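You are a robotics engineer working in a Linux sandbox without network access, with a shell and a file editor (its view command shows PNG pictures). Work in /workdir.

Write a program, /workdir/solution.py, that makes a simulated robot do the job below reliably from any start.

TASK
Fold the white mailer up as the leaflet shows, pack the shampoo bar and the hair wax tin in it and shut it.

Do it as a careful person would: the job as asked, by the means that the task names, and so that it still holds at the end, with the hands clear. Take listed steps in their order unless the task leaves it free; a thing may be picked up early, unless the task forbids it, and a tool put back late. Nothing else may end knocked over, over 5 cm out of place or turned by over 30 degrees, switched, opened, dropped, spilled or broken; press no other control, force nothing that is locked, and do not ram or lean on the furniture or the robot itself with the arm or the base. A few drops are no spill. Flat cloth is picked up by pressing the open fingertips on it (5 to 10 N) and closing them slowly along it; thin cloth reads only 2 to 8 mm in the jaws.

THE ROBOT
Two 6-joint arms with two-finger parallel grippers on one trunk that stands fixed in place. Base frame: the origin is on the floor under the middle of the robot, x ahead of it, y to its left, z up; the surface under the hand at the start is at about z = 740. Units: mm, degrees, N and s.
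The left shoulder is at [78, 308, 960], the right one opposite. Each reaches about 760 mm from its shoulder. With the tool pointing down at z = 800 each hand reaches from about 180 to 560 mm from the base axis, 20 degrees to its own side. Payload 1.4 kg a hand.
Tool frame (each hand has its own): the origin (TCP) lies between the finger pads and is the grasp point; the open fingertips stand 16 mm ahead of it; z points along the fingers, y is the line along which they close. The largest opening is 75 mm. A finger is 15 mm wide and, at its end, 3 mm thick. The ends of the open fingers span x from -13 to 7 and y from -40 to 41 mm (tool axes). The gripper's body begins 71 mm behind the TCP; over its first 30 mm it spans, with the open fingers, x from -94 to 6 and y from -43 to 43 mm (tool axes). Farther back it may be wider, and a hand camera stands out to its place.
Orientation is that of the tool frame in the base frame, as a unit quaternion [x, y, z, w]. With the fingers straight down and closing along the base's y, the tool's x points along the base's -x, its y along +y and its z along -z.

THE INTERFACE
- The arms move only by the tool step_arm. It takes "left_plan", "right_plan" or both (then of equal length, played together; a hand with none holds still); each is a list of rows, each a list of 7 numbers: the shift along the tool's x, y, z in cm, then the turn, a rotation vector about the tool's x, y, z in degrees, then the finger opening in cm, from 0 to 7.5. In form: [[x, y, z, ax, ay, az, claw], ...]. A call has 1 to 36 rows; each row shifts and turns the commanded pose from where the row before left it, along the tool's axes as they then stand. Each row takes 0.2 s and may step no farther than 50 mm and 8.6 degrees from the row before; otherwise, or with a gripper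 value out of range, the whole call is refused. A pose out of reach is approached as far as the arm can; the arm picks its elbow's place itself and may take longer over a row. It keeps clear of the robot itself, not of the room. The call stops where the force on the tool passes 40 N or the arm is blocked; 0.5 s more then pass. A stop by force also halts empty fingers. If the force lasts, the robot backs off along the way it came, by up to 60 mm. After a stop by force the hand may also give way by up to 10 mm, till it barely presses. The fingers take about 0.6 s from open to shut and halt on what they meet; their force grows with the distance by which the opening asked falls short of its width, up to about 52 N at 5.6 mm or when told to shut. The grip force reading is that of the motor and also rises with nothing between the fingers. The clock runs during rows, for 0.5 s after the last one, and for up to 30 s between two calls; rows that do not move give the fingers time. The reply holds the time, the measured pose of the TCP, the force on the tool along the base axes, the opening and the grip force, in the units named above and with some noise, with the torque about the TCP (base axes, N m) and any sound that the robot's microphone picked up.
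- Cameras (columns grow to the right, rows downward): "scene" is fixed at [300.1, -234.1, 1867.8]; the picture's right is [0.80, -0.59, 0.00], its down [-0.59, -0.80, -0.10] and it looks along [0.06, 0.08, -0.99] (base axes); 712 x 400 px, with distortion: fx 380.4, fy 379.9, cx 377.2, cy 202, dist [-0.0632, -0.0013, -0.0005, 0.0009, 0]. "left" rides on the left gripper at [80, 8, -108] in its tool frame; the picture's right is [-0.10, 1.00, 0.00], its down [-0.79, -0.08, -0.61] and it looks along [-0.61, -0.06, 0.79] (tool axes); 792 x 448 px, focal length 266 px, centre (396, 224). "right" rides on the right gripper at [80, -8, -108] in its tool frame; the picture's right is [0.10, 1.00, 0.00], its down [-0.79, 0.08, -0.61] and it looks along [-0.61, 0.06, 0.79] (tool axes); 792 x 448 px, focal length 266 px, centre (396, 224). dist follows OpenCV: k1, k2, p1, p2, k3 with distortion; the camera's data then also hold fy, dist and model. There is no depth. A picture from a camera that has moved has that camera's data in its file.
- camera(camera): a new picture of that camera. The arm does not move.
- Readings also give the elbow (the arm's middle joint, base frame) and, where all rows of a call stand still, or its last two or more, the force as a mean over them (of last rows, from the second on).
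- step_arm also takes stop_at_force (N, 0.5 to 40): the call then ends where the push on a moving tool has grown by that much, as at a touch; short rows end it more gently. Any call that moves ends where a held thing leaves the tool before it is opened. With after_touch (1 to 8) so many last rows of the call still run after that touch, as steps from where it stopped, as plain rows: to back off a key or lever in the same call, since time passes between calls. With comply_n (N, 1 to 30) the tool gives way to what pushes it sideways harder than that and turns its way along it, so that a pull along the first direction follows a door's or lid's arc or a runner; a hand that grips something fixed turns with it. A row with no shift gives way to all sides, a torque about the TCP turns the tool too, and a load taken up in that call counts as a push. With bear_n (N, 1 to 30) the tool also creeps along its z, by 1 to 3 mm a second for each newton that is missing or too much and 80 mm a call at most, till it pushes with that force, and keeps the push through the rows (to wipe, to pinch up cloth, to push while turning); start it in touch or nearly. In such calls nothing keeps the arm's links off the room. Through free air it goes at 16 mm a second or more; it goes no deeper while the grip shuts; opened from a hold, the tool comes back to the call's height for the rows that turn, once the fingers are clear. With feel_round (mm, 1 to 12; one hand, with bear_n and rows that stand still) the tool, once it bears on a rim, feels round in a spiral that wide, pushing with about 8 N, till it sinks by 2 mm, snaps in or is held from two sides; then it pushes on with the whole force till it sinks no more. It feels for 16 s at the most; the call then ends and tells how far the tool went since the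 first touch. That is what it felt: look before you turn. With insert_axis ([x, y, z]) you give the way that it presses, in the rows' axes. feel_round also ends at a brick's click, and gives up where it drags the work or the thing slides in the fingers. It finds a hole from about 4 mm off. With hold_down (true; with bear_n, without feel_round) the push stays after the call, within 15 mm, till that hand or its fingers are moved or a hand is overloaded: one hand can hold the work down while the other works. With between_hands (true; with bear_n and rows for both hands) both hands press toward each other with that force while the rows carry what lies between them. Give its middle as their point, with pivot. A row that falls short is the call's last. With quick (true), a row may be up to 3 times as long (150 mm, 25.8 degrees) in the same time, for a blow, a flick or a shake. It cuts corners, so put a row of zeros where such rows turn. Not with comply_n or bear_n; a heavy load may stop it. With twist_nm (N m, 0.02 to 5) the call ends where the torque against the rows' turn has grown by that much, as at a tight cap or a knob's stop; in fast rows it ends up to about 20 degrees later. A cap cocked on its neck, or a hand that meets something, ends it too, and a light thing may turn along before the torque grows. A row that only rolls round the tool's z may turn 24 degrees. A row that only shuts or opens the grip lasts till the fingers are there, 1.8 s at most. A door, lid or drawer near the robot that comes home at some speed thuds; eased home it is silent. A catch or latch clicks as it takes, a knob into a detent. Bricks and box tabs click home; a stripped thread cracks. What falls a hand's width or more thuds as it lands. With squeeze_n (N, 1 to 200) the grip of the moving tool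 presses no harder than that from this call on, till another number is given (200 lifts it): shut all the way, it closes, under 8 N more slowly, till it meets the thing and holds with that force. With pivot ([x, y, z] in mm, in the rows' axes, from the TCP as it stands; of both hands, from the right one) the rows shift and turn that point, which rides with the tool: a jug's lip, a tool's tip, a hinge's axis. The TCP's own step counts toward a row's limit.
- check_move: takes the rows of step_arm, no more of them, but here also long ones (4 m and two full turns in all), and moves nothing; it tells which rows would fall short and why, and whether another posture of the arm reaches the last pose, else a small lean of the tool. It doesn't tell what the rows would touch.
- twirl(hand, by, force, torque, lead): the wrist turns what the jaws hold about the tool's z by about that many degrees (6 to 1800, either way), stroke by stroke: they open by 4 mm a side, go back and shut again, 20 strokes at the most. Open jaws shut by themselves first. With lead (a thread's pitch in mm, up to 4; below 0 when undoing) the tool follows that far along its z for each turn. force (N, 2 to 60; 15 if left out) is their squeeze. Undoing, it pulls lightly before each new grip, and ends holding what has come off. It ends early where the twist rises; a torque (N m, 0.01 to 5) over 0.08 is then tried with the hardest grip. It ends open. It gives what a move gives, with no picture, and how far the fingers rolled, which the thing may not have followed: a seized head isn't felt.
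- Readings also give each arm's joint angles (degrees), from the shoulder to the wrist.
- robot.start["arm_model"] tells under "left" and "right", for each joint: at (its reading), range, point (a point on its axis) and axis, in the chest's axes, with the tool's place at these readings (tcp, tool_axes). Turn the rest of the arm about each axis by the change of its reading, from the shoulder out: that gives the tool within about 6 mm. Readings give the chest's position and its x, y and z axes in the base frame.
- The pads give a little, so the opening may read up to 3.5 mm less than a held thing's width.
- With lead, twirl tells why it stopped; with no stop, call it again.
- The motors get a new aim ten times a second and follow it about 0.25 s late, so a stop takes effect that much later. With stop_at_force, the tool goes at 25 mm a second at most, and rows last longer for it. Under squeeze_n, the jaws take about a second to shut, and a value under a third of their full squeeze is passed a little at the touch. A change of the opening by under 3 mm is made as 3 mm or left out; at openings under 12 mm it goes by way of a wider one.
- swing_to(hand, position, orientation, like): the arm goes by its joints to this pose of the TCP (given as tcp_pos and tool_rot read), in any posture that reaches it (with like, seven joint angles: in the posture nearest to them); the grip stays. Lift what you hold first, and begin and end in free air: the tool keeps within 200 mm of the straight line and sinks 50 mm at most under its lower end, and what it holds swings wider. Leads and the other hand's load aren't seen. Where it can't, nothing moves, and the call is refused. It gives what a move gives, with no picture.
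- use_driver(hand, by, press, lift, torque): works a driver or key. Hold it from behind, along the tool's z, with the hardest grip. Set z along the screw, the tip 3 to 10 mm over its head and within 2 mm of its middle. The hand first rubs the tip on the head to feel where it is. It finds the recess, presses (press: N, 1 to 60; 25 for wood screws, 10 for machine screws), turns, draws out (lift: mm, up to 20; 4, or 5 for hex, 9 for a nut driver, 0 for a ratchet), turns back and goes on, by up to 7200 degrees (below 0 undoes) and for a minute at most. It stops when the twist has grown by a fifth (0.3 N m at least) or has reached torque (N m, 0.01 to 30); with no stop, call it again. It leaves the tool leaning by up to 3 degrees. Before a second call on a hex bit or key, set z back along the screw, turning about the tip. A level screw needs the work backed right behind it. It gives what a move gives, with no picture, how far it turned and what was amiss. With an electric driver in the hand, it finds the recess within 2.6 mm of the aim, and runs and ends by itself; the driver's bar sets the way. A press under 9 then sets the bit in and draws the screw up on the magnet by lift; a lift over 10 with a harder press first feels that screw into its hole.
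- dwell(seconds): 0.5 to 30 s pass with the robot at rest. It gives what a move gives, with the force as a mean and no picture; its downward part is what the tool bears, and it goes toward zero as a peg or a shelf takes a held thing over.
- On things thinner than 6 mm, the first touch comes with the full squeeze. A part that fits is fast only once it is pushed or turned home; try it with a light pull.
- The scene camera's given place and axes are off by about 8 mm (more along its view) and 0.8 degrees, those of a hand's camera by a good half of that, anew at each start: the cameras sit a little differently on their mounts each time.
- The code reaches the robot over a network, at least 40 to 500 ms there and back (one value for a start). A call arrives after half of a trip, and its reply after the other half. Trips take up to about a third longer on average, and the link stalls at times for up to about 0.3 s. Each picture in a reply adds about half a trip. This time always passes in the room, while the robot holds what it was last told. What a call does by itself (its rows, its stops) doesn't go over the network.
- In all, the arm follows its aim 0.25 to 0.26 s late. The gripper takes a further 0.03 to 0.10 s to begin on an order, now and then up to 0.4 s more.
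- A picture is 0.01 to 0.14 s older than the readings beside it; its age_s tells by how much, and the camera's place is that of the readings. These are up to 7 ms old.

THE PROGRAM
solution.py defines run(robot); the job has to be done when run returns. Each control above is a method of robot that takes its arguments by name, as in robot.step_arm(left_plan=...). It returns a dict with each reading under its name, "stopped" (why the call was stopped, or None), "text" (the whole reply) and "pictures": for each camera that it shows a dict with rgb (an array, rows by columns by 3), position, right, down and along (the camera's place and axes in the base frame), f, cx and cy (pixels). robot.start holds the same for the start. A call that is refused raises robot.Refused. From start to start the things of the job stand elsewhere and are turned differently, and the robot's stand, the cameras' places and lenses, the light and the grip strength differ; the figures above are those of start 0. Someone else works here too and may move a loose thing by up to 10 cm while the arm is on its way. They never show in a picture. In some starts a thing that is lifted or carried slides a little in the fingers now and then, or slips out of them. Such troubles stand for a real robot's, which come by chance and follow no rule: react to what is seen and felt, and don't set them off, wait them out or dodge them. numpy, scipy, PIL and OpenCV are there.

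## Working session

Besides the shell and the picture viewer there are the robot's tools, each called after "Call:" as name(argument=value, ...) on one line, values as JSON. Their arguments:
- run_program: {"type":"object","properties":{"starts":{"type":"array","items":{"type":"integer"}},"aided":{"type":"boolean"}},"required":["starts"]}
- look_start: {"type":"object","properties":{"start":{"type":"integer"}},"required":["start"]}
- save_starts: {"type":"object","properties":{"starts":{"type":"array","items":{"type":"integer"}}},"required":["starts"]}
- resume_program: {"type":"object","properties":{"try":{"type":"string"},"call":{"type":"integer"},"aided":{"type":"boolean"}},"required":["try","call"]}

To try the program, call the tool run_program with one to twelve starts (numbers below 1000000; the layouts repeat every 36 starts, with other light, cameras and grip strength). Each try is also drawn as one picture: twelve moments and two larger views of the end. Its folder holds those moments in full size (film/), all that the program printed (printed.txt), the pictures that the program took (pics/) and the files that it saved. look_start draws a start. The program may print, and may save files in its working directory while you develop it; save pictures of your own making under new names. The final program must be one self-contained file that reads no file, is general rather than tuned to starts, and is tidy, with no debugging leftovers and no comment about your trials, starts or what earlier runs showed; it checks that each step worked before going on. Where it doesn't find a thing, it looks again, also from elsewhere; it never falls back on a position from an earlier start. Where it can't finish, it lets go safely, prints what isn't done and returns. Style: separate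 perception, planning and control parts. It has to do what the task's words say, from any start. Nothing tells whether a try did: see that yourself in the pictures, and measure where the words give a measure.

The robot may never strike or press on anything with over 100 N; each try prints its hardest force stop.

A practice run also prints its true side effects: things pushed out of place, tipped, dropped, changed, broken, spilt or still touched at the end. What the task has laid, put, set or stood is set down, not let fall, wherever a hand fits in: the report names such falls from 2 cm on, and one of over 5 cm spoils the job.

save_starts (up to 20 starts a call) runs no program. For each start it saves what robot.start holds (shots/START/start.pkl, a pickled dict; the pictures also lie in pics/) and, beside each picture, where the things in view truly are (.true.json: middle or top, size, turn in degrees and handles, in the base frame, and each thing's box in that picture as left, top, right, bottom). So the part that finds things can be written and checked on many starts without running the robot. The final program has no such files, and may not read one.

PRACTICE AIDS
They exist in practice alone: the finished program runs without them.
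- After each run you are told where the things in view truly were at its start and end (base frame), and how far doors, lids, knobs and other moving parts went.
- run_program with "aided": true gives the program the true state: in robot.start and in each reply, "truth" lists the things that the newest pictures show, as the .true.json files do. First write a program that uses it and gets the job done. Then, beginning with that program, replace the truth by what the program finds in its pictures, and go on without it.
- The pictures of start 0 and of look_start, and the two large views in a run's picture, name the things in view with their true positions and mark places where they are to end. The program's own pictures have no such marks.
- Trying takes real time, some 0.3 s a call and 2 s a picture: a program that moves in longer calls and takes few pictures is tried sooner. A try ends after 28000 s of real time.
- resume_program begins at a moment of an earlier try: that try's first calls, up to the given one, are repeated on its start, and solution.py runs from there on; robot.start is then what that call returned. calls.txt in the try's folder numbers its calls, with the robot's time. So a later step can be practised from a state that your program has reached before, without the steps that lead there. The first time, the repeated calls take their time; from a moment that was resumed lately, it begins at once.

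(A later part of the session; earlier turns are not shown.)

```bash
cd /workdir && ls runs/091_start176; head -c 1500 runs/091_start176/calls.txt; echo; grep -n -i "click\|sound" runs/091_start176/calls.txt | head; ls dev; wc -l dev/*
```

```text
calls.txt
film
film.png
pics
printed.txt
solution.py
1 2.0 s step_arm
2 2.1 s camera
3 2.3 s camera
4 2.5 s camera
5 6.4 s step_arm
6 6.5 s camera
7 9.3 s step_arm
8 9.4 s camera
9 11.9 s step_arm
10 14.9 s step_arm
11 15.0 s camera
12 17.9 s step_arm
13 18.0 s camera
14 21.2 s step_arm
15 21.3 s camera
16 22.4 s step_arm
17 22.5 s camera
18 23.7 s step_arm
19 23.8 s camera
20 24.0 s camera
21 24.2 s camera
22 25.4 s step_arm
23 25.5 s camera
24 26.7 s step_arm
25 26.8 s camera
26 27.1 s camera
27 27.3 s camera
28 29.4 s step_arm
29 29.5 s camera
30 33.1 s step_arm
31 33.2 s camera
32 34.5 s step_arm
33 36.1 s step_arm
34 38.1 s step_arm
35 39.6 s step_arm
36 40.8 s step_arm
37 45.9 s step_arm
38 47.3 s step_arm
39 48.9 s step_arm
40 50.6 s step_arm
41 52.6 s step_arm
42 53.6 s step_arm
43 53.7 s camera
44 54.0 s camera
45 54.1 s camera
46 58.0 s step_arm
47 58.1 s camera
48 58.2 s camera
49 59.9 s step_arm
50 61.7 s step_arm
51 69.4 s step_arm
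52 71.9 s step_arm
53 72.0 s camera
54 72.1 s camera
55 72.3 s camera
56 75.6 s step_arm
57 75.7 s camera
58 75.8 s camera
59 77.5 s step_arm
60 79.4 s step_arm
61 82.9 s step_arm
62 85.4 s step_arm
63 85.5 s camera
64 85.7 s camera
65 85.9 s camera
66 87.5 s step_arm
67 87.6 s camera
68 87.8 s camera
69 89.4 s step_arm
70 91.3 s step_arm
71 94.8 s step_arm
72 97.3 s step_arm
73 97.3 s camera
74 97.5 s camera
75 97.7 s camera
76 100.5 s step_arm
77 103.3 s step_arm
78 103.4 s camera
79 107.3 s step_arm
80 107.4 s camera
81 110.0 s step_arm
82 110.2 s camera
83 112.8 s step_arm
84 115.8 s
a_geom.py
b_percept.py
b_survey.py
c_plan.py
d_control.py
dbg.py
dry.py
e0.py
e1.py
e10.py
e11.py
e12.py
e2.py
e3.py
e4.py
e5.py
e6.py
e7.py
e8.py
e9.py
e_job.py
fit0.py
head.py
kin.py
lib0.py
mo.py
model.py
mont.py
srch.py
tail.py
viz.py
y_dev.py
z_dev.py
   273 dev/a_geom.py
   445 dev/b_percept.py
   159 dev/b_survey.py
   240 dev/c_plan.py
   352 dev/d_control.py
    32 dev/dbg.py
    88 dev/dry.py
     0 dev/e0.py
    22 dev/e1.py
     7 dev/e10.py
    33 dev/e11.py
    19 dev/e12.py
    28 dev/e2.py
    27 dev/e3.py
    15 dev/e4.py
     7 dev/e5.py
    16 dev/e6.py
     5 dev/e7.py
    16 dev/e8.py
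     5 dev/e9.py
   695 dev/e_job.py
    56 dev/fit0.py
     1 dev/head.py
    47 dev/kin.py
    43 dev/lib0.py
    22 dev/mo.py
   123 dev/model.py
    18 dev/mont.py
    63 dev/srch.py
     2 dev/tail.py
    18 dev/viz.py
    99 dev/y_dev.py
    83 dev/z_dev.py
  3059 total
```

```bash
cd /workdir && grep -n "^def \|^class \|^    def \|^# " solution.py
```

```text
19:class Trouble(Exception):
23:# ---------------------------------------------------------------- geometry
25:def unit(v):
30:def rotv(v):
40:def logr(R):
49:def turn(axis, degrees):
53:def frame(z, x):
61:def hom(R=None, t=None):
70:def about(axis, degrees, point):
76:def inv(T):
80:def apply(T, points):
84:def blend(A, B, u):
89:def apart(A, B):
94:def wrap(degrees):
98:def yaw_of(T):
102:def inside(outline, xy):
112:# ---------------------------------------------------------------- the mailer
113:# Its frame: origin in the middle of the floor panel, x to its right, y toward the lid, z up.
119:def level_pose(x, y, yaw):
123:def mirror(points):
127:def arc(cx, cy, r, first, last, n=5):
131:def panel_table():
164:def panel_poses(angles):
175:def side_wall(side):
180:def carried_by(name):
185:# ---------------------------------------------------------------- the arms
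187:def slab(x0, x1, y0, y1, z):
191:def hand_hulls(hand, opening):
204:def camera_mount(hand):
209:class Chain:
214:    def __init__(self, start, hand):
225:    def links(self, q):
235:    def forward(self, q):
238:    def jacobian(self, q):
242:    def solve(self, goal, q, steps=40):
254:    def rods(self, q):
260:    def margin(self, q):
265:class Reading:
268:    def __init__(self, reply, hand):
275:# ---------------------------------------------------------------- perception
277:def ramp(value, none, full):
282:class View:
285:    def __init__(self, name, picture, readings):
295:    def wood_tint(self):
300:    def balance(self, tint):
306:    def pixels(self, points):
318:    def within(self, uv, margin=3):
324:    def sample(image, uv):
330:def find_fingertip(view, uv, up):
351:def edge_samples(step=5.0):
373:def first_panel(poses, eye, points, skip):
385:class Outline:
388:    def __init__(self, view, camera, box, angles, hidden):
427:    def evidence(self, view, reach):
439:    def peaks(self, view, reach):
446:    def match(self, view, reach):
454:    def search(self, view, moves, directions, now):
471:class Fit:
474:    def __init__(self, panels=(), found=()):
477:    def __add__(self, other):
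480:    def of(self, panel):
485:    def score(self):
488:    def confirms(self, share):
491:    def denies(self, share, points=10):
495:class Belief:
507:    def __init__(self, chains):
514:    def tool(self, hand, pose, q, x=None):
522:    def reading_for(self, hand, goal, q):
531:    def mount(self, name, x):
535:    def camera(self, view, x=None):
542:    def box(self, x=None):
546:    def angles(self, x=None):
549:    def copy(self):
554:    def frame(self):
559:    def loosen(self, sigma, sigma_yaw, sigma_angles=0.0):
565:    def move_box(self, pose, sigma, sigma_yaw):
569:    def expect(self, sigma, **angles):
576:    def lock(self, *names):
581:    def wander(self, hand):
586:    def correct(self, J, residual, sigma):
592:    def derivative(self, function, part):
602:    def see_fingertips(self, view):
621:    def robot_depth(self, view, camera):
641:    def edge_jacobians(self, view, camera, edges, x):
655:    def see_mailer(self, view, searches=2):
695:    def see(self, views, searches=2):
698:    def take_best(self, views, guesses, enough=2.0):
709:    def otherwise_bent(self, panel):
713:    def elsewhere(self):
721:class Sight:
724:    def __init__(self, view, belief):
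733:    def project(self, points):
741:class TableMap:
746:    def __init__(self, sight):
755:    def blank(cls, yaw, size=48):
763:    def find_blank(self):
778:def free_table(table_map, box):
791:class Thing:
795:    def __init__(self, name, length, height, coats):
801:    def blobs(self, sight, ground):
812:    def overlap(self, sight, pose, window, colours, free):
827:    def fit(self, sight, place, ground):
853:    def find(self, sight, ground=TABLE):
858:def bar_coats(length=39.0, width=26.0, height=20.0, band=15.0):
863:    def top(first, last):
870:def tin_coats(radius=23.5, height=18.0):
879:# ---------------------------------------------------------------- planning
880:# Aims are made in the mailer's frame, with z counted from the table.
882:class Aim:
885:    def __init__(self, pose, opening, load=None):
889:    def toward(self, other, u):
893:    def shifted(self, by):
896:    def backed(self, distance):
900:    def opened(self, opening):
903:    def pushing(self, force, tip=TIP):
906:    def within(self, T):
911:def tip_at(R, point, opening=0.0, tip=TIP):
916:def leaning(toward, degrees):
922:def hand_axes(toward, degrees, camera):
927:def from_side(out, lean, swing=0.0, roll=0.0):
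932:def astride(out, lean):
937:def over_lid(near):
942:def finger_tip(R, opening, side):
947:def on_panel(name, point, angles):
952:def panel_axes(name, angles):
958:class Stroke:
962:    def __init__(self, panel, radius, offset, axes, angles, yielding=lambda angle: {}):
970:    def state(self, angle):
973:    def aim(self, angle, moment=0.0):
978:    def aims(self, first, last, first_moment=0.0, last_moment=0.0):
982:    def angle_at(self, tip, near):
989:def wall_shapes(side):
994:def fork(out, angles, lid, lean, radius, moment=200, opening=50):
1014:def outward(chain, point):
1020:def from_above(chain, point, opening=0.0, lean=0.0, tilt=0.0, spin=0.0):
1027:def overlook(chain, hand, target, short, height, lean=0.0, tilt=0.0, spin=0.0):
1034:def room_for(chain, hand, poses):
1053:def blank_between(now, goal, u):
1058:def plan_drag(chains, now, goal, near_edge):
1081:def grip_at(place, heading, lean, tilt=0.0, ground=TABLE):
1087:def aside(hand, lean, tilt):
1092:def plan_grip(chain, hand, thing, place, leans):
1108:def plan_tow(chain, hand, thing, place):
1119:# ---------------------------------------------------------------- control
1121:class Arm:
1128:    def __init__(self, chain):
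1134:    def start_over(self, reading, aim):
1139:    def doubt(self, reading, shift=0.0):
1144:    def lever(self, pose):
1150:    def command_for(self, pose, q, way, load):
1155:    def advance(self, aim, command, q, way):
1163:    def learn(self, reading, in_the_open=False):
1184:class Rig:
1187:    def __init__(self, robot):
1197:    def take(self, reply):
1201:    def tool(self, hand):
1205:    def aim(self, hand):
1208:    def look(self, camera):
1217:    def wait(self, seconds):
1220:    def next_row(self, hand, last, aim):
1232:    def rows(self, paths, step, swing):
1247:    def send(self, rows, options):
1271:    def play(self, paths, step=20.0, swing=6.0, rest=0, free=False, carrying=False, **options):
1298:    def move(self, hand, *aims, **options):
1301:    def travel(self, **paths):
1305:    def place(self, hand, *aims, within=1.0, **options):
1314:    def compliance(self, hand):
1321:class Bench:
1324:    def __init__(self, rig):
1327:    def frame(self):
1330:    def angle(self, panel):
1333:    def axis(self, direction):
1338:    def aim(self, hand):
1341:    def tip(self, hand, tip=TIP):
1344:    def move(self, hand, *aims, **options):
1347:    def place(self, hand, *aims, **options):
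1350:    def park(self, *hands, at=(330, 340, 180)):
1355:    def withdraw(self):
1371:    def glance(self, *cameras, slid=1.5, fingertips=False, **bent):
1391:    def choose(self, *shapes):
1396:    def approach(self, hand, *aims, within=1.0, **options):
1407:    def hold(self, hand, R, point, *via, force=20.0):
1413:    def let_go(self, hand, *via):
1418:    def release(self, hand, back=45, up=40):
1424:    def bend(self, hand, stroke, first, peak, moment, first_moment=0.0):
1437:    def follow(self, hand, *aims, most=4.0):
1449:    def drag(self, goal, near_edge, force=6.0):
1472:# ---------------------------------------------------------------- the job
1474:class Job(Bench):
1478:    def __init__(self, rig):
1485:    def look_out(self):
1491:    def find_blank(self):
1504:    def calibrate(self, *outlooks):
1513:    def survey(self):
1521:    def sight(self, thing, *cameras, ground=TABLE):
1532:    def locate(self, thing):
1539:    def is_holding(self, hand):
1542:    def carry(self, hand, *aims, **options):
1547:    def pick(self, hand, place, leans):
1573:    def set_aside(self, hand, lean, tilt=0.0):
1582:    def slide(self, hand, force=6.0):
1593:    def shift(self, hand, place):
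1600:    def make_room(self, hand):
1608:    def holds(self, place):
1611:    def fetch(self, hand, beside):
1627:    def pack(self, hand):
1651:    def centre_blank(self):
1662:    def prise(self, hand, R, push):
1682:    def get_under(self, hand, stroke, edge, look=True):
1691:    def set_upright(self, hand, stroke, angle, moment):
1704:    def sides(self):
1709:    def inside_axes(self, near):
1713:    def raise_back(self):
1744:    def raise_front(self):
1778:    def face_front(self):
1805:    def take_front(self, hand, lean=28):
1816:    def fold_ear(self, hand, ear, out, peak):
1834:    def nudge_back(self, hand, tag, out):
1847:    def line_up_ears(self, hand, tag, out):
1857:    def fold_ears(self, hand, tag, out):
1869:    def raise_side(self, hand, tag, out):
1888:    def roll_over(self, hand, tag, out, sprung=0.0):
1914:    def lock_wall(self, hand, out):
1931:    def draw_down(self, hand, out, pinch):
1943:    def press_wall(self, hand, out, force=22):
1950:    def fold_side(self, hand):
1979:    def crease(self, hand, out, panel, point, lid, peak, seconds):
2001:    def push_lid_back(self, hand, out, peak, seconds):
2020:    def lean_lid_back(self):
2031:    def fold_wing(self, hand, wing, out, peak):
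2053:    def fold_flaps(self, hand):
2069:    def tuck_in(self, hand, out):
2084:    def shut_lid(self, hand):
2110:    def steps(self):
2131:    def break_off(self):
2141:    def attempt(self, what, step, creases=(), shapes=()):
2157:def run(robot):
```

```bash
cd /workdir && sed -n 1640,2164p solution.py
```

```text
        self.move(hand, opened, rest=3)
        way_out = [opened.shifted([s * 2, -12, 30]), *[aim.backed(0).opened(61) for aim in path[2:0:-1]]]
        self.move(hand, *way_out, step=10, free=True)
        self.park(hand)
        self.glance(*CAMERAS)
        place = self.sight(thing, *CAMERAS, ground=TABLE + CARD)
        if place is not None and not self.holds(place):
            raise Trouble(f'the {thing.name} did not stay in the mailer')

    # ---- front and back walls, with the lid to one side of the robot

    def centre_blank(self):
        x = min(max(405, self.near_edge + 95), self.leaflet - 225)
        goal = level_pose(x, 0, 179 if abs(yaw_of(self.frame())) > 90 else 1)
        for _ in range(7):
            far, turned = apart(self.frame(), goal)
            if far < 15 and turned < 4.5:
                self.park(*HANDS)
                return self.calibrate((90, 55, 25, 20, 45), (70, 55, 25, -20, -45), (50, 60, 0, 0, 0))
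            self.drag(goal, self.near_edge)
        raise Trouble('the blank would not slide into place')

    def prise(self, hand, R, push):
        """Lifts the tuck's edge by friction against one finger, so far that the lid keeps a little of the bend."""
        edge = np.array([0, 265.7, -CARD / 2])
        tip = finger_tip(R, 70, Y)
        at = tip_at(R, on_panel('tuck', edge, {}), 70, tip)
        self.approach(hand, at.shifted(14 * Y + 50 * UP), at.shifted(8 * Y + 12 * UP))
        self.move(hand, at.shifted(6 * Y + UP), at.shifted(6 * Y).pushing(-3 * UP, tip),
                  at.pushing(-2 * Y - 3 * UP, tip), at.pushing(-push * Y - 2 * UP, tip), step=3)
        path = []
        for angle in np.linspace(0, 25, 8)[1:]:
            strain = min(angle / 18, 1)
            state = {'back': angle, 'lid': 12 * strain, 'tuck': 4 * strain}
            place = on_panel('tuck', edge, state)
            chord = unit(place - 51.5 * Y)
            aim = tip_at(rotv(0.7 * logr(panel_poses(state)['tuck'][:3, :3])) @ R, place, 70, tip)
            path.append(aim.pushing(-push * chord + 2.0 * strain * unit(UP - chord * chord[2]), tip))
        self.move(hand, *path, step=6)
        self.move(hand, *path[-2::-1], at.shifted(4 * UP), at.shifted(20 * Y + 20 * UP), step=10)
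        self.glance(hand, lid=5)

    def get_under(self, hand, stroke, edge, look=True):
        """Slides the shut fingers under a raised edge."""
        out = np.array([*PANELS[stroke.panel][2], 0.0])
        under = tip_at(stroke.axes(0), [*stroke.point[:2], 1.5])
        before = under.shifted((edge - stroke.point @ out) * out)
        self.move(hand, before.shifted(30 * out + 32 * UP), step=30, rest=2 * look, free=True)
        (self.approach if look else self.place)(hand, before.shifted(14 * out + 6 * UP))
        self.move(hand, before.shifted(8 * out), under, step=4)

    def set_upright(self, hand, stroke, angle, moment):
        """Holds a wall far past upright till it only springs back to upright."""
        for seconds in (7, 12, 20):
            _, moment = self.bend(hand, stroke, angle, 151, moment)
            self.rig.wait(seconds)
            self.move(hand, *stroke.aims(151, 62, moment, 0), step=10)
            self.glance(hand, 'scene', **{stroke.panel: 84})
            angle, moment = 62, min(moment, 300)
            if not 55 < self.angle(stroke.panel) < 81:
                break
        if self.angle(stroke.panel) < 76:
            raise Trouble(f'the {stroke.panel} wall does not stand')

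    def sides(self):
        """The hand on the lid's side, the other hand, and the mailer's axis that points to the robot."""
        hand = 'right' if self.axis(-Y) @ Y > 0 else 'left'
        return hand, OTHER[hand], self.axis(-X)

    def inside_axes(self, near):
        """Tool axes for a hand between the front and back walls; near the robot it has less room to lean."""
        return hand_axes(-near, np.interp(self.frame()[0, 3], [350, 390], [12, 25]), near)

    def raise_back(self):
        pusher, holder, near = self.sides()
        R = hand_axes(Y, 52, near)
        self.hold(holder, R, (0, -25), tip_at(R, [0, -70, 70]), force=22)

        def axes(angle):
            return hand_axes(-Y, np.interp(angle, [30, 75, 110], [46, 55, 48]), near)

        def far(angle):
            """The finger bears on the tuck, and moves in on it as the lid bends."""
            return Stroke('back', 196 - 14 * ramp(angle, 5, 38), 0, axes, {})

        stroke = Stroke('back', 50, 0, axes, {})
        if self.angle('back') < 40:
            for push in (4.5, 5.5, 6.5):
                if on_panel('tuck', 265 * Y, self.belief.angles())[2] < 9:
                    self.prise(pusher, hand_axes(-Y, 7, near), push)
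            self.get_under(pusher, far(0), 265.7)
            self.move(pusher, *[far(angle).aim(angle, 300 * ramp(angle, 2, 20)) for angle in range(6, 109, 6)], step=12)
            self.move(pusher, *far(108).aims(108, 74, 300, 0), step=15)
            self.move(pusher, stroke.aim(74), step=12)
            self.belief.expect(6, lid=8).expect(5, backearL=-5, backearR=-5)
            self.set_upright(pusher, stroke, 74, 130)
        else:
            first = self.angle('back') - 20
            self.approach(pusher, stroke.aim(first).shifted(120 * Y), stroke.aim(first))
            self.set_upright(pusher, stroke, first, 130)
        self.move(pusher, self.aim(pusher).shifted(60 * Y), free=True)
        self.let_go(holder, tip_at(R, [0, -70, 70]))
        self.glance(*CAMERAS)

    def raise_front(self):
        holder, pusher, near = self.sides()
        x = 20 * near[0]
        stroke = Stroke('front', 39, x, lambda angle: hand_axes(Y, np.interp(angle, [90, 130], [48, 57]), near), {})
        way, first = over_lid(near), self.angle('front') - 15
        if first < 15:
            angles = self.belief.angles()
            R = frame(-panel_axes('tuck', angles)[0] * np.cos(0.4) - near * np.sin(0.4), near)
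            grip = tip_at(R, on_panel('tuck', [0, 243, 0], angles), 30)
            self.place(holder, grip.backed(60).shifted(60 * Y), grip.backed(45), grip, within=2)
            self.move(holder, grip.opened(0), squeeze_n=15, rest=4)
            self.approach(pusher, tip_at(stroke.axes(0), [x, -140, 25]), within=3)
            tipped = [grip.opened(0).within(about(-X, a, np.array([0, 53, 0]))) for a in (10, 20, 30)]
            self.move(holder, *tipped, step=10)
            self.belief.move_box(self.frame() @ hom(t=5 * Y), 0, 0)
            self.get_under(pusher, stroke, 112, look=False)
            self.move(holder, *tipped[1::-1], grip.opened(0), step=10)
            self.move(holder, grip, rest=2)
            self.belief.expect(3, back=angles['back'] - 2)
            way[0], first = grip.backed(35), 20
        else:
            self.approach(pusher, stroke.aim(first).shifted(-50 * Y + 30 * UP), stroke.aim(first))
        self.glance(pusher, 'scene', slid=5, front=max(first - 14, self.angle('front')))
        R = turn(X, 5) @ self.inside_axes(near)
        self.hold(holder, R, (x, 23), *way, tip_at(R, [x, 8, 70]), force=24)
        self.glance(pusher)
        self.move(pusher, *stroke.aims(min(first, 60), 70, 280, 250), step=8)
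        self.belief.expect(5, frontearL=-5, frontearR=-5)
        self.set_upright(pusher, stroke, 70, 150)
        self.move(pusher, self.aim(pusher).shifted(-50 * Y + 30 * UP), free=True)
        self.let_go(holder, tip_at(R, [x, 8, 70]), *over_lid(near)[::-1])
        self.park(*HANDS)
        self.glance(*CAMERAS)

    def face_front(self):
        """Takes the front wall between the fingers and slides the mailer round till its front faces the robot."""
        goal = level_pose(min(max(415, self.near_edge + 80), self.leaflet - 185), 0, -90)
        for _ in range(4):
            far, turned = apart(self.frame(), goal)
            if far < 12 and turned < 4:
                return
            hand, angles = 'right' if wrap(yaw_of(self.frame()) + 90) < 0 else 'left', self.belief.angles()
            s = -SIDE[hand]
            R = turn(X, 90 - angles['front']) @ self.inside_axes(s * X)
            grip = tip_at(R, on_panel('front', [s * 20, -90, 0], angles), 30)
            way = over_lid(s * X) if turned > 40 else []
            self.approach(hand, *way, grip.backed(45).shifted(40 * UP), grip.backed(45), within=3)
            self.place(hand, grip, within=2)
            self.move(hand, grip.opened(0), squeeze_n=25, rest=4)
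            now = self.frame()
            held = inv(self.rig.tool(hand)) @ now
            self.rig.move(hand, *[grip.opened(0).within(blend(now, goal, u)) for u in np.linspace(0, 1, 9)[1:]],
                          step=12, swing=5)
            self.belief.move_box(self.rig.tool(hand) @ held, 4, 3)
            self.release(hand, 60, 10)
            self.park(hand)
            self.glance(*CAMERAS, front=angles['front'])
        raise Trouble('the mailer would not turn')

    # ---- side walls, with the front to the robot

    def take_front(self, hand, lean=28):
        """Takes the front wall between the fingers, near the hand's own end of it, and presses it down upright."""
        s = -SIDE[hand]
        upright = tip_at(hand_axes(-s * X, lean, s * X), [s * (65 - 0.75 * lean), -51.5, 33], 30)
        grip = upright.within(about(X, 90 - self.angle('front'), np.array([0, -51.5, CARD / 2])))
        self.approach(hand, grip.backed(40).shifted(30 * UP), grip.backed(40), within=3)
        self.place(hand, grip, within=2)
        self.move(hand, grip.opened(0), squeeze_n=30, rest=4)
        self.move(hand, upright.opened(0), upright.opened(0).pushing(-22 * UP))
        self.belief.loosen(2.5, 1.2).expect(1.5, front=90)

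    def fold_ear(self, hand, ear, out, peak):
        angles = self.belief.angles()
        end = np.sign(PANELS[ear][3][0][1])
        first, last = np.array([(53, -8, 90), (58, -45, 82)] if end > 0 else [(45, -5, 20), (45, 20, 20)])
        stroke = Stroke(ear, 28, end * (51.5 + (9 if end > 0 else 16)),
                        lambda angle: from_side(out, *(first + (last - first) * ramp(angle, 20, 140))), angles)
        begin = min(angles[ear], 50)
        ready = stroke.aim(begin).shifted(-12 * panel_axes(ear, {**angles, ear: begin})[1])
        self.approach(hand, ready.shifted(40 * out + 75 * UP), ready.shifted(20 * out + 5 * UP), within=4)
        self.place(hand, ready, within=2)
        self.move(hand, *stroke.aims(begin, max(begin, 20), 0, 35), *stroke.aims(max(begin, 20), 70, 35, 45), step=8)
        _, moment = self.bend(hand, stroke, 70, peak, 45, 45)
        self.rig.wait(7)
        self.move(hand, *stroke.aims(peak, 100, moment, 0), step=10)
        away = self.aim(hand).backed(0)
        self.move(hand, away.shifted(25 * out), away.shifted(60 * out + 10 * UP), free=True)
        self.glance(hand, 'scene', **({'back': angles['back'] - 5} if end > 0 else {}), **{ear: 92})

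    def nudge_back(self, hand, tag, out):
        """Pushes the back wall upright by the lid's wing."""
        angles = self.belief.angles()

        def at(back):
            point = on_panel('wing' + tag, 100 * out + 148 * Y - 5 * UP, {**angles, 'back': back})
            return tip_at(from_side(out, 53, 0, 90), point)

        first = at(angles['back'] - 8)
        self.move(hand, first.shifted(45 * out), first, at(94), at(80), step=10)
        self.move(hand, at(76), at(76).shifted(60 * out), at(95).shifted(70 * out), free=True)
        self.glance(hand, 'scene', back=84)

    def line_up_ears(self, hand, tag, out):
        """Nearly closes the fingers on both ears of a side, which sets them in line."""
        grip = tip_at(hand_axes(Y, 38, -Y), 80 * out + 12 * Y + 13 * UP)
        wide = grip.shifted(-8 * out).opened(50)
        self.place(hand, wide.backed(45).shifted(60 * UP), wide.backed(45).shifted(15 * UP), wide, step=30, within=2)
        self.move(hand, grip.opened(20), grip.opened(4), rest=2)
        self.release(hand)
        self.belief.expect(3, **{'backear' + tag: 91, 'frontear' + tag: 91})
        self.glance(hand, 'scene')

    def fold_ears(self, hand, tag, out):
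        for ear in ('backear' + tag, 'frontear' + tag):
            for peak in (156, 163):
                if self.angle(ear) < 76:
                    self.fold_ear(hand, ear, out, peak)
            if self.angle(ear) < 70:
                raise Trouble('an ear is not folded in')
        self.line_up_ears(hand, tag, out)
        for _ in range(2):
            if self.angle('back') < 82:
                self.nudge_back(hand, tag, out)

    def raise_side(self, hand, tag, out):
        def axes(angle):
            u = ramp(angle, 20, 90)
            return turn(Y, out[0] * (55 - 15 * u)) @ hand_axes(Y, 34 * u, -Y)

        holder, far, angle = OTHER[hand], Stroke('outer' + tag, 110, -15, axes, {}), self.angle('outer' + tag)
        pressed = self.aim(holder)
        eased = pressed.backed(0).pushing(-2 * UP)
        self.approach(hand, tip_at(axes(0), 238 * out - 15 * Y + 28 * UP), within=3)
        if angle < 16:
            self.move(holder, eased, eased.backed(0).within(about(-out[0] * Y, 7, -83 * out)).shifted(4 * UP), step=8)
            self.get_under(hand, far, 209.8, look=False)
            self.move(holder, eased, pressed, step=8)
            self.belief.expect(2, **{'outer' + tag: max(angle, 5), 'inner' + tag: 3})
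            self.glance(hand, slid=2.5)
        else:
            self.move(hand, far.aim(10))
        self.move(hand, *far.aims(5, 20, 0, 150), *far.aims(20, 93, 150, 130), step=12)

    def roll_over(self, hand, tag, out, sprung=0.0):
        """One finger bears the outer wall while the other rolls the inner wall over.
        A rolled wall that has sprung outward by so many degrees is first stood up again."""
        outer, top, inner = (name + tag for name in ('outer', 'top', 'inner'))

        def rolled(angle, anchored=1.0, radius=32, moment=130):
            bent = min(angle - 8, 92)
            state = {outer: 90, top: bent, inner: angle - bent}
            point = on_panel(inner, out * (151.1 + radius) - CARD / 2 * UP, state)
            lean = min(0.47 * (180 - angle), 57)
            opening = (84.7 - point @ out) / np.cos(np.radians(lean)) if angle > 60 else 62
            aim = tip_at(astride(out, lean), point, opening, finger_tip(astride(out, lean), opening, -out))
            force = panel_axes(inner, state)[1] * moment / np.interp(angle, [90, 100], [radius + 7, radius])
            lacking = 190 - np.cross(point - 83.2 * out, force) @ np.cross(out, UP)
            return aim.pushing(force - anchored * out * max(lacking / 30, 4))

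        if sprung:
            path = [rolled(115, u, 32, 0).opened(75).within(about(out[0] * Y, (1 - u) * sprung, 83.2 * out))
                    for u in np.linspace(0, 1, 5)]
            ready = path[0].backed(0).shifted(20 * Y + 8 * UP)
            self.approach(hand, ready.shifted(70 * out + 70 * UP), ready.shifted(45 * out + 15 * UP), within=2)
            self.move(hand, *path, step=8)
        else:
            self.move(hand, rolled(16, 0, 36, 60), rolled(30, 0), rolled(45, 0), rolled(60, 0), rolled(60), step=8)
        self.move(hand, *[rolled(angle) for angle in range(115 if sprung else 65, 161, 5)], step=6)

    def lock_wall(self, hand, out):
        """Pinches the rolled wall shut and brings its tabs into the slots of the floor."""
        def pinching(lean):
            tip = finger_tip(astride(out, lean), min(self.rig.readings[hand].opening, 22), out)
            return tip_at(astride(out, lean), 84.7 * out + 32 * UP, 0, tip).pushing(-3 * out)

        for _ in range(6):
            self.move(hand, pinching(-3), pinching(7), squeeze_n=18, swing=2, rest=1)
            if self.rig.readings[hand].opening < 11.5:
                break
        if self.rig.readings[hand].opening < 4.5:
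            raise Trouble('the wall is not between the fingers')
        self.draw_down(hand, out, tip_at(astride(out, 0), 80 * out + 32 * UP))
        self.release(hand, 65)
        self.belief.expect(1.5, back=90, **dict.fromkeys(side_wall(hand), 90))
        self.let_go(hand, self.press_wall(hand, out, 26).backed(70))

    def draw_down(self, hand, out, pinch):
        """Draws the inner wall down into its slots under fingers that slide on it; their squeeze sets how hard.
        Set askew, the fingers stand wider and keep better to a light squeeze."""
        askew = pinch.within(about(UP, -13 * out[0], pinch.pose[:3, 3]))
        for grip, squeeze, push in ((pinch, 7, 13), (pinch, 13, 24), (askew, 10, 26), (askew, 8, 26), (askew, 16, 31)):
            if grip is askew:
                self.move(hand, self.aim(hand).backed(0), askew.opened(19), rest=2)
            self.move(hand, grip, squeeze_n=squeeze, rest=4 if grip is askew else 2)
            self.move(hand, grip.pushing(-push * UP), rest=1)
            if self.rig.clicked:
                return

    def press_wall(self, hand, out, force=22):
        """Presses a fingertip on top of a finished side wall."""
        touch = tip_at(turn(Y, out[0] * 30) @ hand_axes(Y, 30, -Y), 79.5 * out + 8 * Y + 64 * UP)
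        self.approach(hand, touch.backed(30), touch.shifted(8 * UP), within=1.5)
        self.move(hand, touch.pushing(-3 * UP), touch.pushing(-force * UP), step=4)
        return touch

    def fold_side(self, hand):
        tag, out = hand[0].upper(), -SIDE[hand] * X
        self.take_front(OTHER[hand])
        self.glance(hand, 'scene')
        outer, top, inner = map(self.angle, side_wall(hand)[:3])
        if outer > 78:
            around = tip_at(astride(out, 0), 75 * out + 32 * UP, 45)
            self.approach(hand, around.backed(65).shifted(50 * UP), around.backed(65), within=2)
            self.move(hand, around, step=10)
        elif top + inner > 70:
            self.roll_over(hand, tag, out, 90 - outer)
        else:
            if outer < 16:
                self.fold_ears(hand, tag, out)
            self.raise_side(hand, tag, out)
            self.roll_over(hand, tag, out)
        self.lock_wall(hand, out)
        self.release(OTHER[hand])
        self.park(*HANDS)
        if not self.rig.clicked:
            self.choose({}, *wall_shapes(hand)[:-1])
            if self.angle('outer' + tag) < 84:
                raise Trouble(f'the {hand} wall is not locked')
        self.rig.clicked = False
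        self.belief.lock(*side_wall(hand))
        self.glance(*CAMERAS)

    # ---- the lid

    def crease(self, hand, out, panel, point, lid, peak, seconds):
        """Takes a flap of the lid between the fingers and turns it to a peak, and the lid to an angle."""
        angles = self.belief.angles()

        def state(u):
            return {'lid': angles['lid'] + (lid - angles['lid']) * u ** 1.5, panel: angles[panel] + u * (peak - angles[panel])}

        def pinch(u):
            bent = {**angles, **state(u)}
            R = panel_poses(bent)[panel][:3, :3] @ frame(-out - 0.64 * Y, -Y)
            return tip_at(R, on_panel(panel, point, bent))

        self.approach(hand, pinch(0).opened(30).backed(60), within=4)
        angles = self.belief.angles()
        self.place(hand, pinch(0).opened(30), within=2)
        self.move(hand, pinch(0), squeeze_n=30, rest=4)
        self.move(hand, *[pinch(u) for u in np.linspace(0, 1, 10)[1:]])
        self.rig.wait(seconds)
        self.move(hand, pinch(0.78), pinch(0.55))
        self.release(hand, 50, 0)
        self.glance(hand, 'scene', **state(0.55))

    def push_lid_back(self, hand, out, peak, seconds):
        """Holds the lid back at a peak by a fingertip under the tuck, so that it stays farther open."""
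        angles = self.belief.angles()

        def under(lid, moment=0.0):
            state = {**angles, 'lid': lid}
            R = from_side(out, 76, -8, np.clip(lid + angles['tuck'], 10, 88))
            aim = tip_at(R, on_panel('tuck', 50 * out + 236 * Y + 4 * UP, state))
            return aim.pushing(-panel_axes('tuck', state)[1] * moment / 100)

        ready = under(angles['lid'] + 6)
        self.approach(hand, ready.backed(120).shifted(30 * UP), ready.backed(50), within=2)
        self.place(hand, ready, within=2)
        self.move(hand, *[under(lid, 200) for lid in np.linspace(angles['lid'] - 8, peak, 8)], step=12)
        self.rig.wait(seconds)
        way_back = [under(lid) for lid in np.linspace(peak, angles['lid'] / 3 + 8, 5)]
        self.move(hand, *way_back, way_back[-1].backed(90), step=12, free=True)
        self.glance(hand, 'scene', lid=0)

    def lean_lid_back(self):
        """Makes room for the left wrist over the front wall."""
        if self.angle('lid') > 3:
            self.take_front('right', 38)
            self.push_lid_back('left', -X, -24, 4)
            self.release('right')
            self.park(*HANDS)
            self.glance(*CAMERAS)
        if self.angle('lid') > 6:
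            raise Trouble('the lid still leans forward')

    def fold_wing(self, hand, wing, out, peak):
        if self.angle(wing) < 20:
            self.crease(hand, out, wing, 94 * out + 165 * Y, self.angle('lid'), 55, 0.5)
        angles = self.belief.angles()

        def axes(angle):
            return from_side(out, *[np.interp(angle, [20, 90, 160], v) for v in ([62, 68, 75], [-5, -20, -36], [90, 85, 85])])

        def yielding(angle):
            return {'lid': angles['lid'] + np.interp(angle, [25, 55, 90, 160], [0, 6, 2, -5])}

        stroke, begin = Stroke(wing, 40, 158, axes, angles, yielding), max(angles[wing], 55)
        ready = stroke.aim(angles[wing] - 16)
        self.place(hand, ready.shifted(50 * out + 10 * UP), ready, step=30, within=2)
        self.move(hand, *stroke.aims(angles[wing], begin, 0, 100), step=8)
        _, moment = self.bend(hand, stroke, begin, peak, 100, 100)
        self.rig.wait(7)
        self.move(hand, *stroke.aims(peak, 92, moment, 0), step=10)
        away = self.aim(hand).backed(0)
        self.move(hand, away.shifted(25 * out), away.shifted(70 * out + 10 * UP), free=True)
        self.glance(hand, 'scene', lid=angles['lid'], **{wing: 90})

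    def fold_flaps(self, hand):
        """Folds in the wing on the hand's side, and before it the tuck if that is still to do."""
        wing, out = 'wing' + hand[0].upper(), -SIDE[hand] * X
        self.take_front(OTHER[hand], 38)
        self.glance(hand, 'scene')
        if self.angle('tuck') < 45:
            self.crease(hand, out, 'tuck', 36 * out + 226 * Y, -32, 108, 7)
        for peak in (149, 158, 165):
            if self.angle(wing) < 84:
                self.fold_wing(hand, wing, out, peak)
        self.release(OTHER[hand])
        self.park(*HANDS)
        self.glance(*CAMERAS)
        if self.angle('tuck') < 45 or self.angle(wing) < 80:
            raise Trouble('a flap of the lid is not folded in')

    def tuck_in(self, hand, out):
        """The rear fingertip drives the lid; as it slides toward the hinge, the front one wedges the tuck in."""
        if self.angle('lid') > 32:
            self.push_lid_back(hand, out, -50, 7)
        if self.angle('tuck') < 45:
            self.crease(hand, out, 'tuck', 45 * out + 236 * Y, -32, 100, 12)
        at, begin = partial(fork, out, self.belief.angles()), self.angle('lid')
        lean = np.interp(begin, [8, 25], [-8, -26])
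        first, over = at(begin - 7, lean, 89, 0, 75), at(30, -31, 88)
        self.place(hand, first.shifted(5 * UP + 140 * out), first, step=30, within=2)
        self.follow(hand, at(begin, lean - 5, 89, 90, 75), over.opened(75), over)
        self.follow(hand, at(32, -11, 86), at(36, -6, 75), at(41, -1, 65), at(45, 4, 55, opening=47))
        self.follow(hand, *[at(lid, max(lid - 42, 7), 47, opening=43) for lid in (47, 51, 57, 64)])
        self.follow(hand, at(67, 22, 64), at(73, 22, 77), at(82, 22, 79))

    def shut_lid(self, hand):
        out = -SIDE[hand] * X
        touch = self.press_wall(OTHER[hand], -out)
        self.glance(hand, 'scene')
        at = partial(fork, out, self.belief.angles())
        if self.angle('lid') < 72 or self.angle('tuck') < 75:
            self.tuck_in(hand, out)
        else:
            self.place(hand, at(67, 22, 79, 0).backed(100), at(67, 22, 79, 0), within=2)
        self.move(hand, at(90, 22, 79, 250), step=6)
        for moment in (650, 1300):
            self.move(hand, at(90, 22, 79, moment), step=6)
            if home := self.tip(hand)[2] < apply(self.aim(hand).pose, TIP)[2] + 1:
                break
        self.rig.wait(8)
        clear = self.aim(hand).backed(0).shifted(12 * UP).opened(75)
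        self.let_go(hand, clear, clear.backed(70))
        self.let_go(OTHER[hand], touch.backed(70))
        self.park(*HANDS)
        self.belief.expect(2, wingL=90, wingR=90)
        self.choose({'lid': 91, 'tuck': 88}, *OPEN_LIDS)
        if not home or self.angle('lid') < 78 or self.angle('tuck') < 75:
            raise Trouble('the lid is not shut')

    # ---- the whole

    def steps(self):
        """What each step does, the step, and for when it goes wrong: the creases to look at, and their likely angles."""
        def side(hand):
            return f'fold the {hand} wall', partial(self.fold_side, hand), ['back', *side_wall(hand)], wall_shapes(hand)

        return [
            ('survey the table', self.survey),
            *[(f'make room on the {hand}', partial(self.make_room, hand)) for hand in HANDS],
            ('slide the blank into place', self.centre_blank),
            ('raise the back wall', self.raise_back, ['back', 'lid']),
            ('raise the front wall', self.raise_front, ['back', 'front']),
            ('turn the mailer', self.face_front),
            side('left'),
            ('lean the lid back', self.lean_lid_back, ['lid']),
            side('right'),
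            *[(f'pack the thing on the {hand}', partial(self.pack, hand)) for hand in HANDS],
            ('fold the tuck and the right wing', partial(self.fold_flaps, 'right'), ['lid', 'tuck', 'wingR']),
            ('fold the left wing', partial(self.fold_flaps, 'left'), ['lid', 'wingL']),
            ('shut the lid', partial(self.shut_lid, 'left'), ['lid', 'tuck', 'wingL', 'wingR'], OPEN_LIDS),
        ]

    def break_off(self):
        """Sets down what is being carried and takes the hands away."""
        for hand in filter(self.is_holding, HANDS):
            with contextlib.suppress(Trouble):
                if np.abs(self.tip(hand)[:2]).max() < 150:
                    high = self.aim(hand).shifted((95 - self.tip(hand)[2]) * UP)
                    self.move(hand, high, high.shifted(-SIDE[hand] * 200 * X), step=15)
                self.set_aside(hand, 35)
        self.withdraw()

    def attempt(self, what, step, creases=(), shapes=()):
        """Tries a step up to five times; tells whether it is done."""
        for tries in range(5):
            try:
                if tries and self.things:
                    self.glance(*CAMERAS, slid=4, **{name: self.angle(name) for name in creases})
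                if tries and shapes:
                    self.choose({}, *shapes)
                step()
                return True
            except Trouble as trouble:
                print(f'Trouble when trying to {what}: {trouble}.')
                self.break_off()
        return False


def run(robot):
    job = Job(Rig(robot))
    steps = job.steps()
    for i, step in enumerate(steps):
        if not job.attempt(*step):
            print('Not done: ' + '; '.join(what for what, *_ in steps[i:]) + '.')
            return
    print('The mailer is folded, packed and shut.')
```

```bash
cd /workdir && sed -n 1184,1470p solution.py
```

```text
class Rig:
    """The arms and cameras, moved and read in true poses."""

    def __init__(self, robot):
        self.robot = robot
        self.chains = {h: Chain(robot.start, h) for h in HANDS}
        self.belief = Belief(self.chains)
        self.arms = {h: Arm(self.chains[h]) for h in HANDS}
        self.clicked, self.tints = False, {}
        self.take(robot.start)
        for hand in HANDS:
            self.arms[hand].start_over(self.readings[hand], Aim(self.tool(hand), self.readings[hand].opening))

    def take(self, reply):
        self.readings = {h: Reading(reply, h) for h in HANDS}
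        self.clicked |= 'heard: click' in reply.get('text', '')

    def tool(self, hand):
        """Where the hand is."""
        return self.belief.tool(hand, self.readings[hand].pose, self.readings[hand].q)

    def aim(self, hand):
        return self.arms[hand].aim

    def look(self, camera):
        view = View(camera, self.robot.camera(camera=camera)['pictures'][camera], self.readings)
        if camera not in self.tints:
            self.tints[camera] = view.wood_tint()
        view.balance(self.tints[camera])
        if camera in HANDS:
            self.belief.wander(camera)
        return view

    def wait(self, seconds):
        self.take(self.robot.dwell(seconds=seconds))

    def next_row(self, hand, last, aim):
        """The row that leads on to an aim, and the state after it: aim, command, joint angles, their way."""
        _, command, q, way = last
        pose, q_new, _ = self.belief.reading_for(hand, aim.pose, q)
        way = np.clip(way + np.degrees(q_new - q) / 0.1, -1, 1)
        D = inv(command) @ self.arms[hand].command_for(pose, q_new, way, aim.load)
        spin = logr(D[:3, :3])
        spin *= min(1, np.radians(8.5) / (np.linalg.norm(spin) + 1e-12))
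        shift = D[:3, 3] * min(1, 49 / (np.linalg.norm(D[:3, 3]) + 1e-12))
        row = [float(v) for v in (*shift / 10, *np.degrees(spin), np.clip(aim.opening, 0, 75) / 10)]
        return row, (aim, command @ hom(rotv(spin), shift), q_new, way)

    def rows(self, paths, step, swing):
        """Cuts paths of equal length into short steps: for each hand a list of rows with the states after them."""
        rows = {h: [(None, (a.aim, a.command, a.q, a.way))] for h, a in self.arms.items() if h in paths}
        for goals in zip(*paths.values()):
            legs = {h: (rows[h][-1][1][0], goal) for h, goal in zip(paths, goals)}
            n = 1
            for begin, goal in legs.values():
                far, turned = apart(begin.pose, goal.pose)
                n = max(n, far / step, turned / swing, np.abs(goal.load - begin.load)[:3].max() / 1.5)
            n = int(np.ceil(n))
            for h, (begin, goal) in legs.items():
                for i in range(n):
                    rows[h].append(self.next_row(h, rows[h][-1][1], begin.toward(goal, (i + 1) / n)))
        return {h: r[1:] for h, r in rows.items()}

    def send(self, rows, options):
        """One call to the arms; returns the number of rows that ran, why it was stopped, and how far it fell short."""
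        try:
            reply = self.robot.step_arm(**{h + '_plan': [row for row, _ in r] for h, r in rows.items()}, **options)
        except self.robot.Refused as refusal:
            raise Trouble(f'a move was refused: {refusal}') from refusal
        self.take(reply)
        stopped = reply['stopped']
        shortfalls = re.findall(r'(left|right) hand out of reach.*?row (\d+).*?short by ([\d.]+) mm', reply['text'])
        ends = [row for _, row, _ in shortfalls] + re.findall(r'row (\d+)', stopped or '')
        done = min(len(next(iter(rows.values()))), *map(int, ends), 36)
        short = {h: float(mm) for h, _, mm in shortfalls}
        for hand, r in rows.items():
            arm, (aim, command, q, way) = self.arms[hand], r[done - 1][1]
            if hand in short:
                before = r[done - 2][1][1] if done > 1 else arm.command
                command = blend(command, before, min(1, short[hand] / (apart(command, before)[0] + 1e-6)))
                arm.doubt(self.readings[hand], short[hand] / 2)
            arm.advance(aim, command, q, way)
        if stopped:
            for hand, arm in self.arms.items():
                arm.start_over(self.readings[hand], Aim(self.tool(hand), arm.aim.opening))
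        return done, stopped, max(short.values(), default=0)

    def play(self, paths, step=20.0, swing=6.0, rest=0, free=False, carrying=False, **options):
        """Takes the hands through lists of aims of equal length. Free hands learn from where they come to rest.
        While a hand holds the work down, the move is taken up again after one stop."""
        rows = self.rows(paths, step, swing)
        if free:
            options['squeeze_n'] = 30
        for r in rows.values():
            r += [([0.0] * 6 + r[-1][0][6:], r[-1][1])] * (rest + free)
        resting = {h: arm.aim for h, arm in self.arms.items() if h not in paths}
        patience = int(any(arm.aim.load.any() for arm in self.arms.values()))
        while len(next(iter(rows.values()))):
            done, stopped, short = self.send({h: r[:36] for h, r in rows.items()}, options)
            if short > 12:
                raise Trouble('a pose was out of reach')
            patience -= bool(stopped) and 'held thing left' not in stopped
            if stopped and (carrying or patience < 0):
                raise Trouble(stopped)
            if stopped:
                for hand, aim in resting.items():
                    self.move(hand, aim)
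            rows = {h: r[done - bool(stopped):] for h, r in rows.items()}
            if stopped or short:
                rows = self.rows({h: [state[0] for _, state in r] for h, r in rows.items()}, step, swing)
        if free:
            for hand in paths:
                self.arms[hand].learn(self.readings[hand], apply(self.tool(hand), TIP)[2] > TABLE + 170)

    def move(self, hand, *aims, **options):
        self.play({hand: aims}, **options)

    def travel(self, **paths):
        """Moves free hands at a good pace."""
        self.play(paths, step=40, swing=8, free=True)

    def place(self, hand, *aims, within=1.0, **options):
        """Moves a free hand, and corrects it till its fingertips are that near (mm) to the last aim."""
        self.move(hand, *aims, free=True, **options)
        for _ in range(3):
            if np.linalg.norm(apply(self.tool(hand), TIP) - apply(aims[-1].pose, TIP)) < within:
                break
            self.arms[hand].q = self.readings[hand].q
            self.move(hand, aims[-1], free=True)

    def compliance(self, hand):
        """How far (mm) the fingertips give for each newton, as a matrix."""
        J = self.chains[hand].jacobian(self.arms[hand].q)
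        J = J[:3] + np.cross(J[3:].T, self.aim(hand).pose[:3, :3] @ TIP).T
        return (J / Arm.STIFFNESS) @ J.T


class Bench:
    """Handling of the mailer, in its own frame."""

    def __init__(self, rig):
        self.rig, self.belief = rig, rig.belief

    def frame(self):
        return self.belief.frame()

    def angle(self, panel):
        return self.belief.angles()[panel]

    def axis(self, direction):
        """The level axis of the mailer that is nearest to a direction of the base frame."""
        local = self.frame()[:3, :3].T @ direction
        return max((X, -X, Y, -Y), key=lambda a: a @ local)

    def aim(self, hand):
        return self.rig.aim(hand).within(inv(self.frame()))

    def tip(self, hand, tip=TIP):
        return apply(inv(self.frame()) @ self.rig.tool(hand), tip)

    def move(self, hand, *aims, **options):
        self.rig.move(hand, *[a.within(self.frame()) for a in aims], **options)

    def place(self, hand, *aims, **options):
        self.rig.place(hand, *[a.within(self.frame()) for a in aims], **options)

    def park(self, *hands, at=(330, 340, 180)):
        """Takes open hands to their own sides, where their cameras overlook the table."""
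        points = {h: np.array(at) * [1, SIDE[h], 1] + TABLE * UP for h in hands}
        self.rig.travel(**{h: [from_above(self.rig.chains[h], points[h], 75, 10, 0, SIDE[h] * 20)] for h in hands})

    def withdraw(self):
        """Takes the load off both hands, opens them a little and brings them away from the work."""
        for hand in HANDS:
            here = Aim(self.rig.tool(hand), self.rig.readings[hand].opening)
            opened = here.opened(min(here.opening + 16, 75))
            away = opened.backed(60)
            high = from_above(self.rig.chains[hand], [*away.pose[:2, 3], TABLE + 245], opened.opening, 12)
            near_work = np.linalg.norm(self.tip(hand)[:2]) < 280
            way_out = [away, away.toward(high, 0.3).shifted(40 * UP), high] if near_work else [opened.shifted(30 * UP)]
            for aim in (here, opened, *way_out):
                with contextlib.suppress(Trouble):
                    self.rig.move(hand, aim, rest=1)
            for height in (255, 180)[not near_work:]:
                with contextlib.suppress(Trouble):
                    self.park(hand, at=(330, 340, height))

    def glance(self, *cameras, slid=1.5, fingertips=False, **bent):
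        """Updates the mailer's pose and creases from new pictures; 'bent' gives the likely angles of fresh folds."""
        views = [self.rig.look(camera) for camera in cameras]
        if fingertips:
            self.belief.see_fingertips(views[0])
        prior = self.belief.loosen(slid, slid / 2, slid / 1.5).expect(6, **bent).copy()
        fit = self.belief.see(views)
        for panel in bent:
            if fit.of(panel).denies(0.55):
                fit = self.belief.take_best(views, prior.otherwise_bent(panel))
                prior.expect(4, **{panel: self.angle(panel)})
        held = any(self.rig.aim(hand).load.any() for hand in HANDS)
        if fit.denies(0.4, 80) if held else fit.denies(0.55):
            views = views if 'scene' in cameras else [self.rig.look('scene'), *views]
            fit = self.belief.take_best(views, prior.elsewhere(), 0.8)
            if not fit.confirms(0.65):
                self.belief.x, self.belief.P = prior.x, prior.P
                raise Trouble('the mailer does not look as it should')
        return fit

    def choose(self, *shapes):
        """Looks with all cameras, and goes by that of several sets of crease angles which fits best."""
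        views = [self.rig.look(camera) for camera in CAMERAS]
        self.belief.take_best(views, [self.belief.copy().loosen(2, 1, 1).expect(6, **shape) for shape in shapes])

    def approach(self, hand, *aims, within=1.0, **options):
        """Brings a hand to where it is to begin, looks from there and sets it right."""
        self.move(hand, *aims, step=30, free=True, **options)
        for _ in range(3):
            before = self.frame() @ aims[-1].pose
            self.glance(hand)
            if apart(before, self.frame() @ aims[-1].pose)[0] < 12:
                return self.place(hand, aims[-1], within=within)
            self.move(hand, self.aim(hand).backed(40), aims[-1].backed(40), aims[-1], free=True)
        raise Trouble('the mailer keeps moving')

    def hold(self, hand, R, point, *via, force=20.0):
        """Presses the shut fingers on the floor panel."""
        touch = tip_at(R, [*point, CARD])
        self.approach(hand, *via, touch.shifted(12 * UP), within=1.5)
        self.move(hand, touch.pushing(-3 * UP), touch.pushing(-force * UP), step=4)

    def let_go(self, hand, *via):
        eased = self.aim(hand).backed(0)
        self.move(hand, eased, eased.shifted(12 * UP), step=6)
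        self.move(hand, *via, free=True)

    def release(self, hand, back=45, up=40):
        """Lets go of a panel that is between the fingers."""
        eased = self.aim(hand).backed(0)
        self.move(hand, eased, eased.opened(30), rest=2)
        self.move(hand, eased.opened(30).backed(back), eased.opened(30).backed(back).shifted(up * UP), free=True)

    def bend(self, hand, stroke, first, peak, moment, first_moment=0.0):
        """Pushes a panel round till the fingertip tells that it is at the peak; returns that angle and the moment."""
        self.move(hand, *stroke.aims(first, peak, first_moment, moment), step=8)
        for _ in range(6):
            angle = stroke.angle_at(self.tip(hand), peak)
            if angle > peak - 1.5 or moment > 15 * stroke.radius:
                break
            push = self.frame()[:3, :3] @ panel_axes(stroke.panel, stroke.state(peak))[1]
            force = 0.8 * np.radians(peak - angle) * stroke.radius / (push @ self.rig.compliance(hand) @ push)
            moment += np.clip(force, 0.5, 2.5) * stroke.radius
            self.move(hand, stroke.aim(peak, moment))
        return stroke.angle_at(self.tip(hand), peak), moment

    def follow(self, hand, *aims, most=4.0):
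        """Goes from aim to aim against something that yields, adding the force that it takes to keep up."""
        R, extra = self.frame()[:3, :3], np.zeros(3)
        for aim in aims:
            for _ in range(3):
                self.move(hand, Aim(aim.pose, aim.opening, aim.load + aim.pushing(extra).load), step=6, rest=1)
                behind = apply(aim.pose, TIP) - self.tip(hand)
                extra = extra + 0.7 * R.T @ np.linalg.solve(self.rig.compliance(hand) + 0.5 * np.eye(3), R @ behind)
                extra *= min(1, most / (np.linalg.norm(extra) + 1e-9))
                if np.linalg.norm(behind[1:]) < 3.5:
                    break

    def drag(self, goal, near_edge, force=6.0):
        """Slides the flat blank some way toward a goal under one fingertip of each hand."""
        rig = self.rig
        frames, tracks = plan_drag(rig.chains, self.frame(), goal, near_edge)
        aims = {h: [from_above(rig.chains[h], point) for point in tracks[h]] for h in HANDS}
        rig.travel(**{h: [aims[h][0].shifted(70 * UP)] for h in HANDS})
        self.glance(*HANDS, slid=0.3)
        if apart(frames[0], self.frame())[0] > 10:
            return
        rig.play({h: [aims[h][0].shifted(10 * UP)] for h in HANDS}, free=True)
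        rig.play({h: [aims[h][0].pushing(-2 * UP), aims[h][0].pushing(-force * UP)] for h in HANDS}, step=4)
        held = [apply(inv(self.frame()) @ rig.tool(h), TIP) for h in HANDS]
        ways = {h: [unit(way) for way in np.gradient(tracks[h], axis=0)] for h in HANDS}
        rig.play({h: [aim.pushing(force * (0.6 * way - UP)) for aim, way in zip(aims[h], ways[h])] for h in HANDS},
                 step=10, swing=4, rest=1)
        tips = [apply(rig.tool(h), TIP) for h in HANDS]
        pose, local = (hom(frame(UP, a - b), (a + b) / 2) for a, b in (tips, held))
        self.belief.move_box(pose @ inv(local), 8, 4)
        here = {h: Aim(rig.tool(h), 0) for h in HANDS}
        rig.play({h: [here[h].shifted(3 * UP), here[h].shifted(20 * UP), here[h].shifted(80 * UP)] for h in HANDS}, free=True)
        self.glance(*CAMERAS)
```

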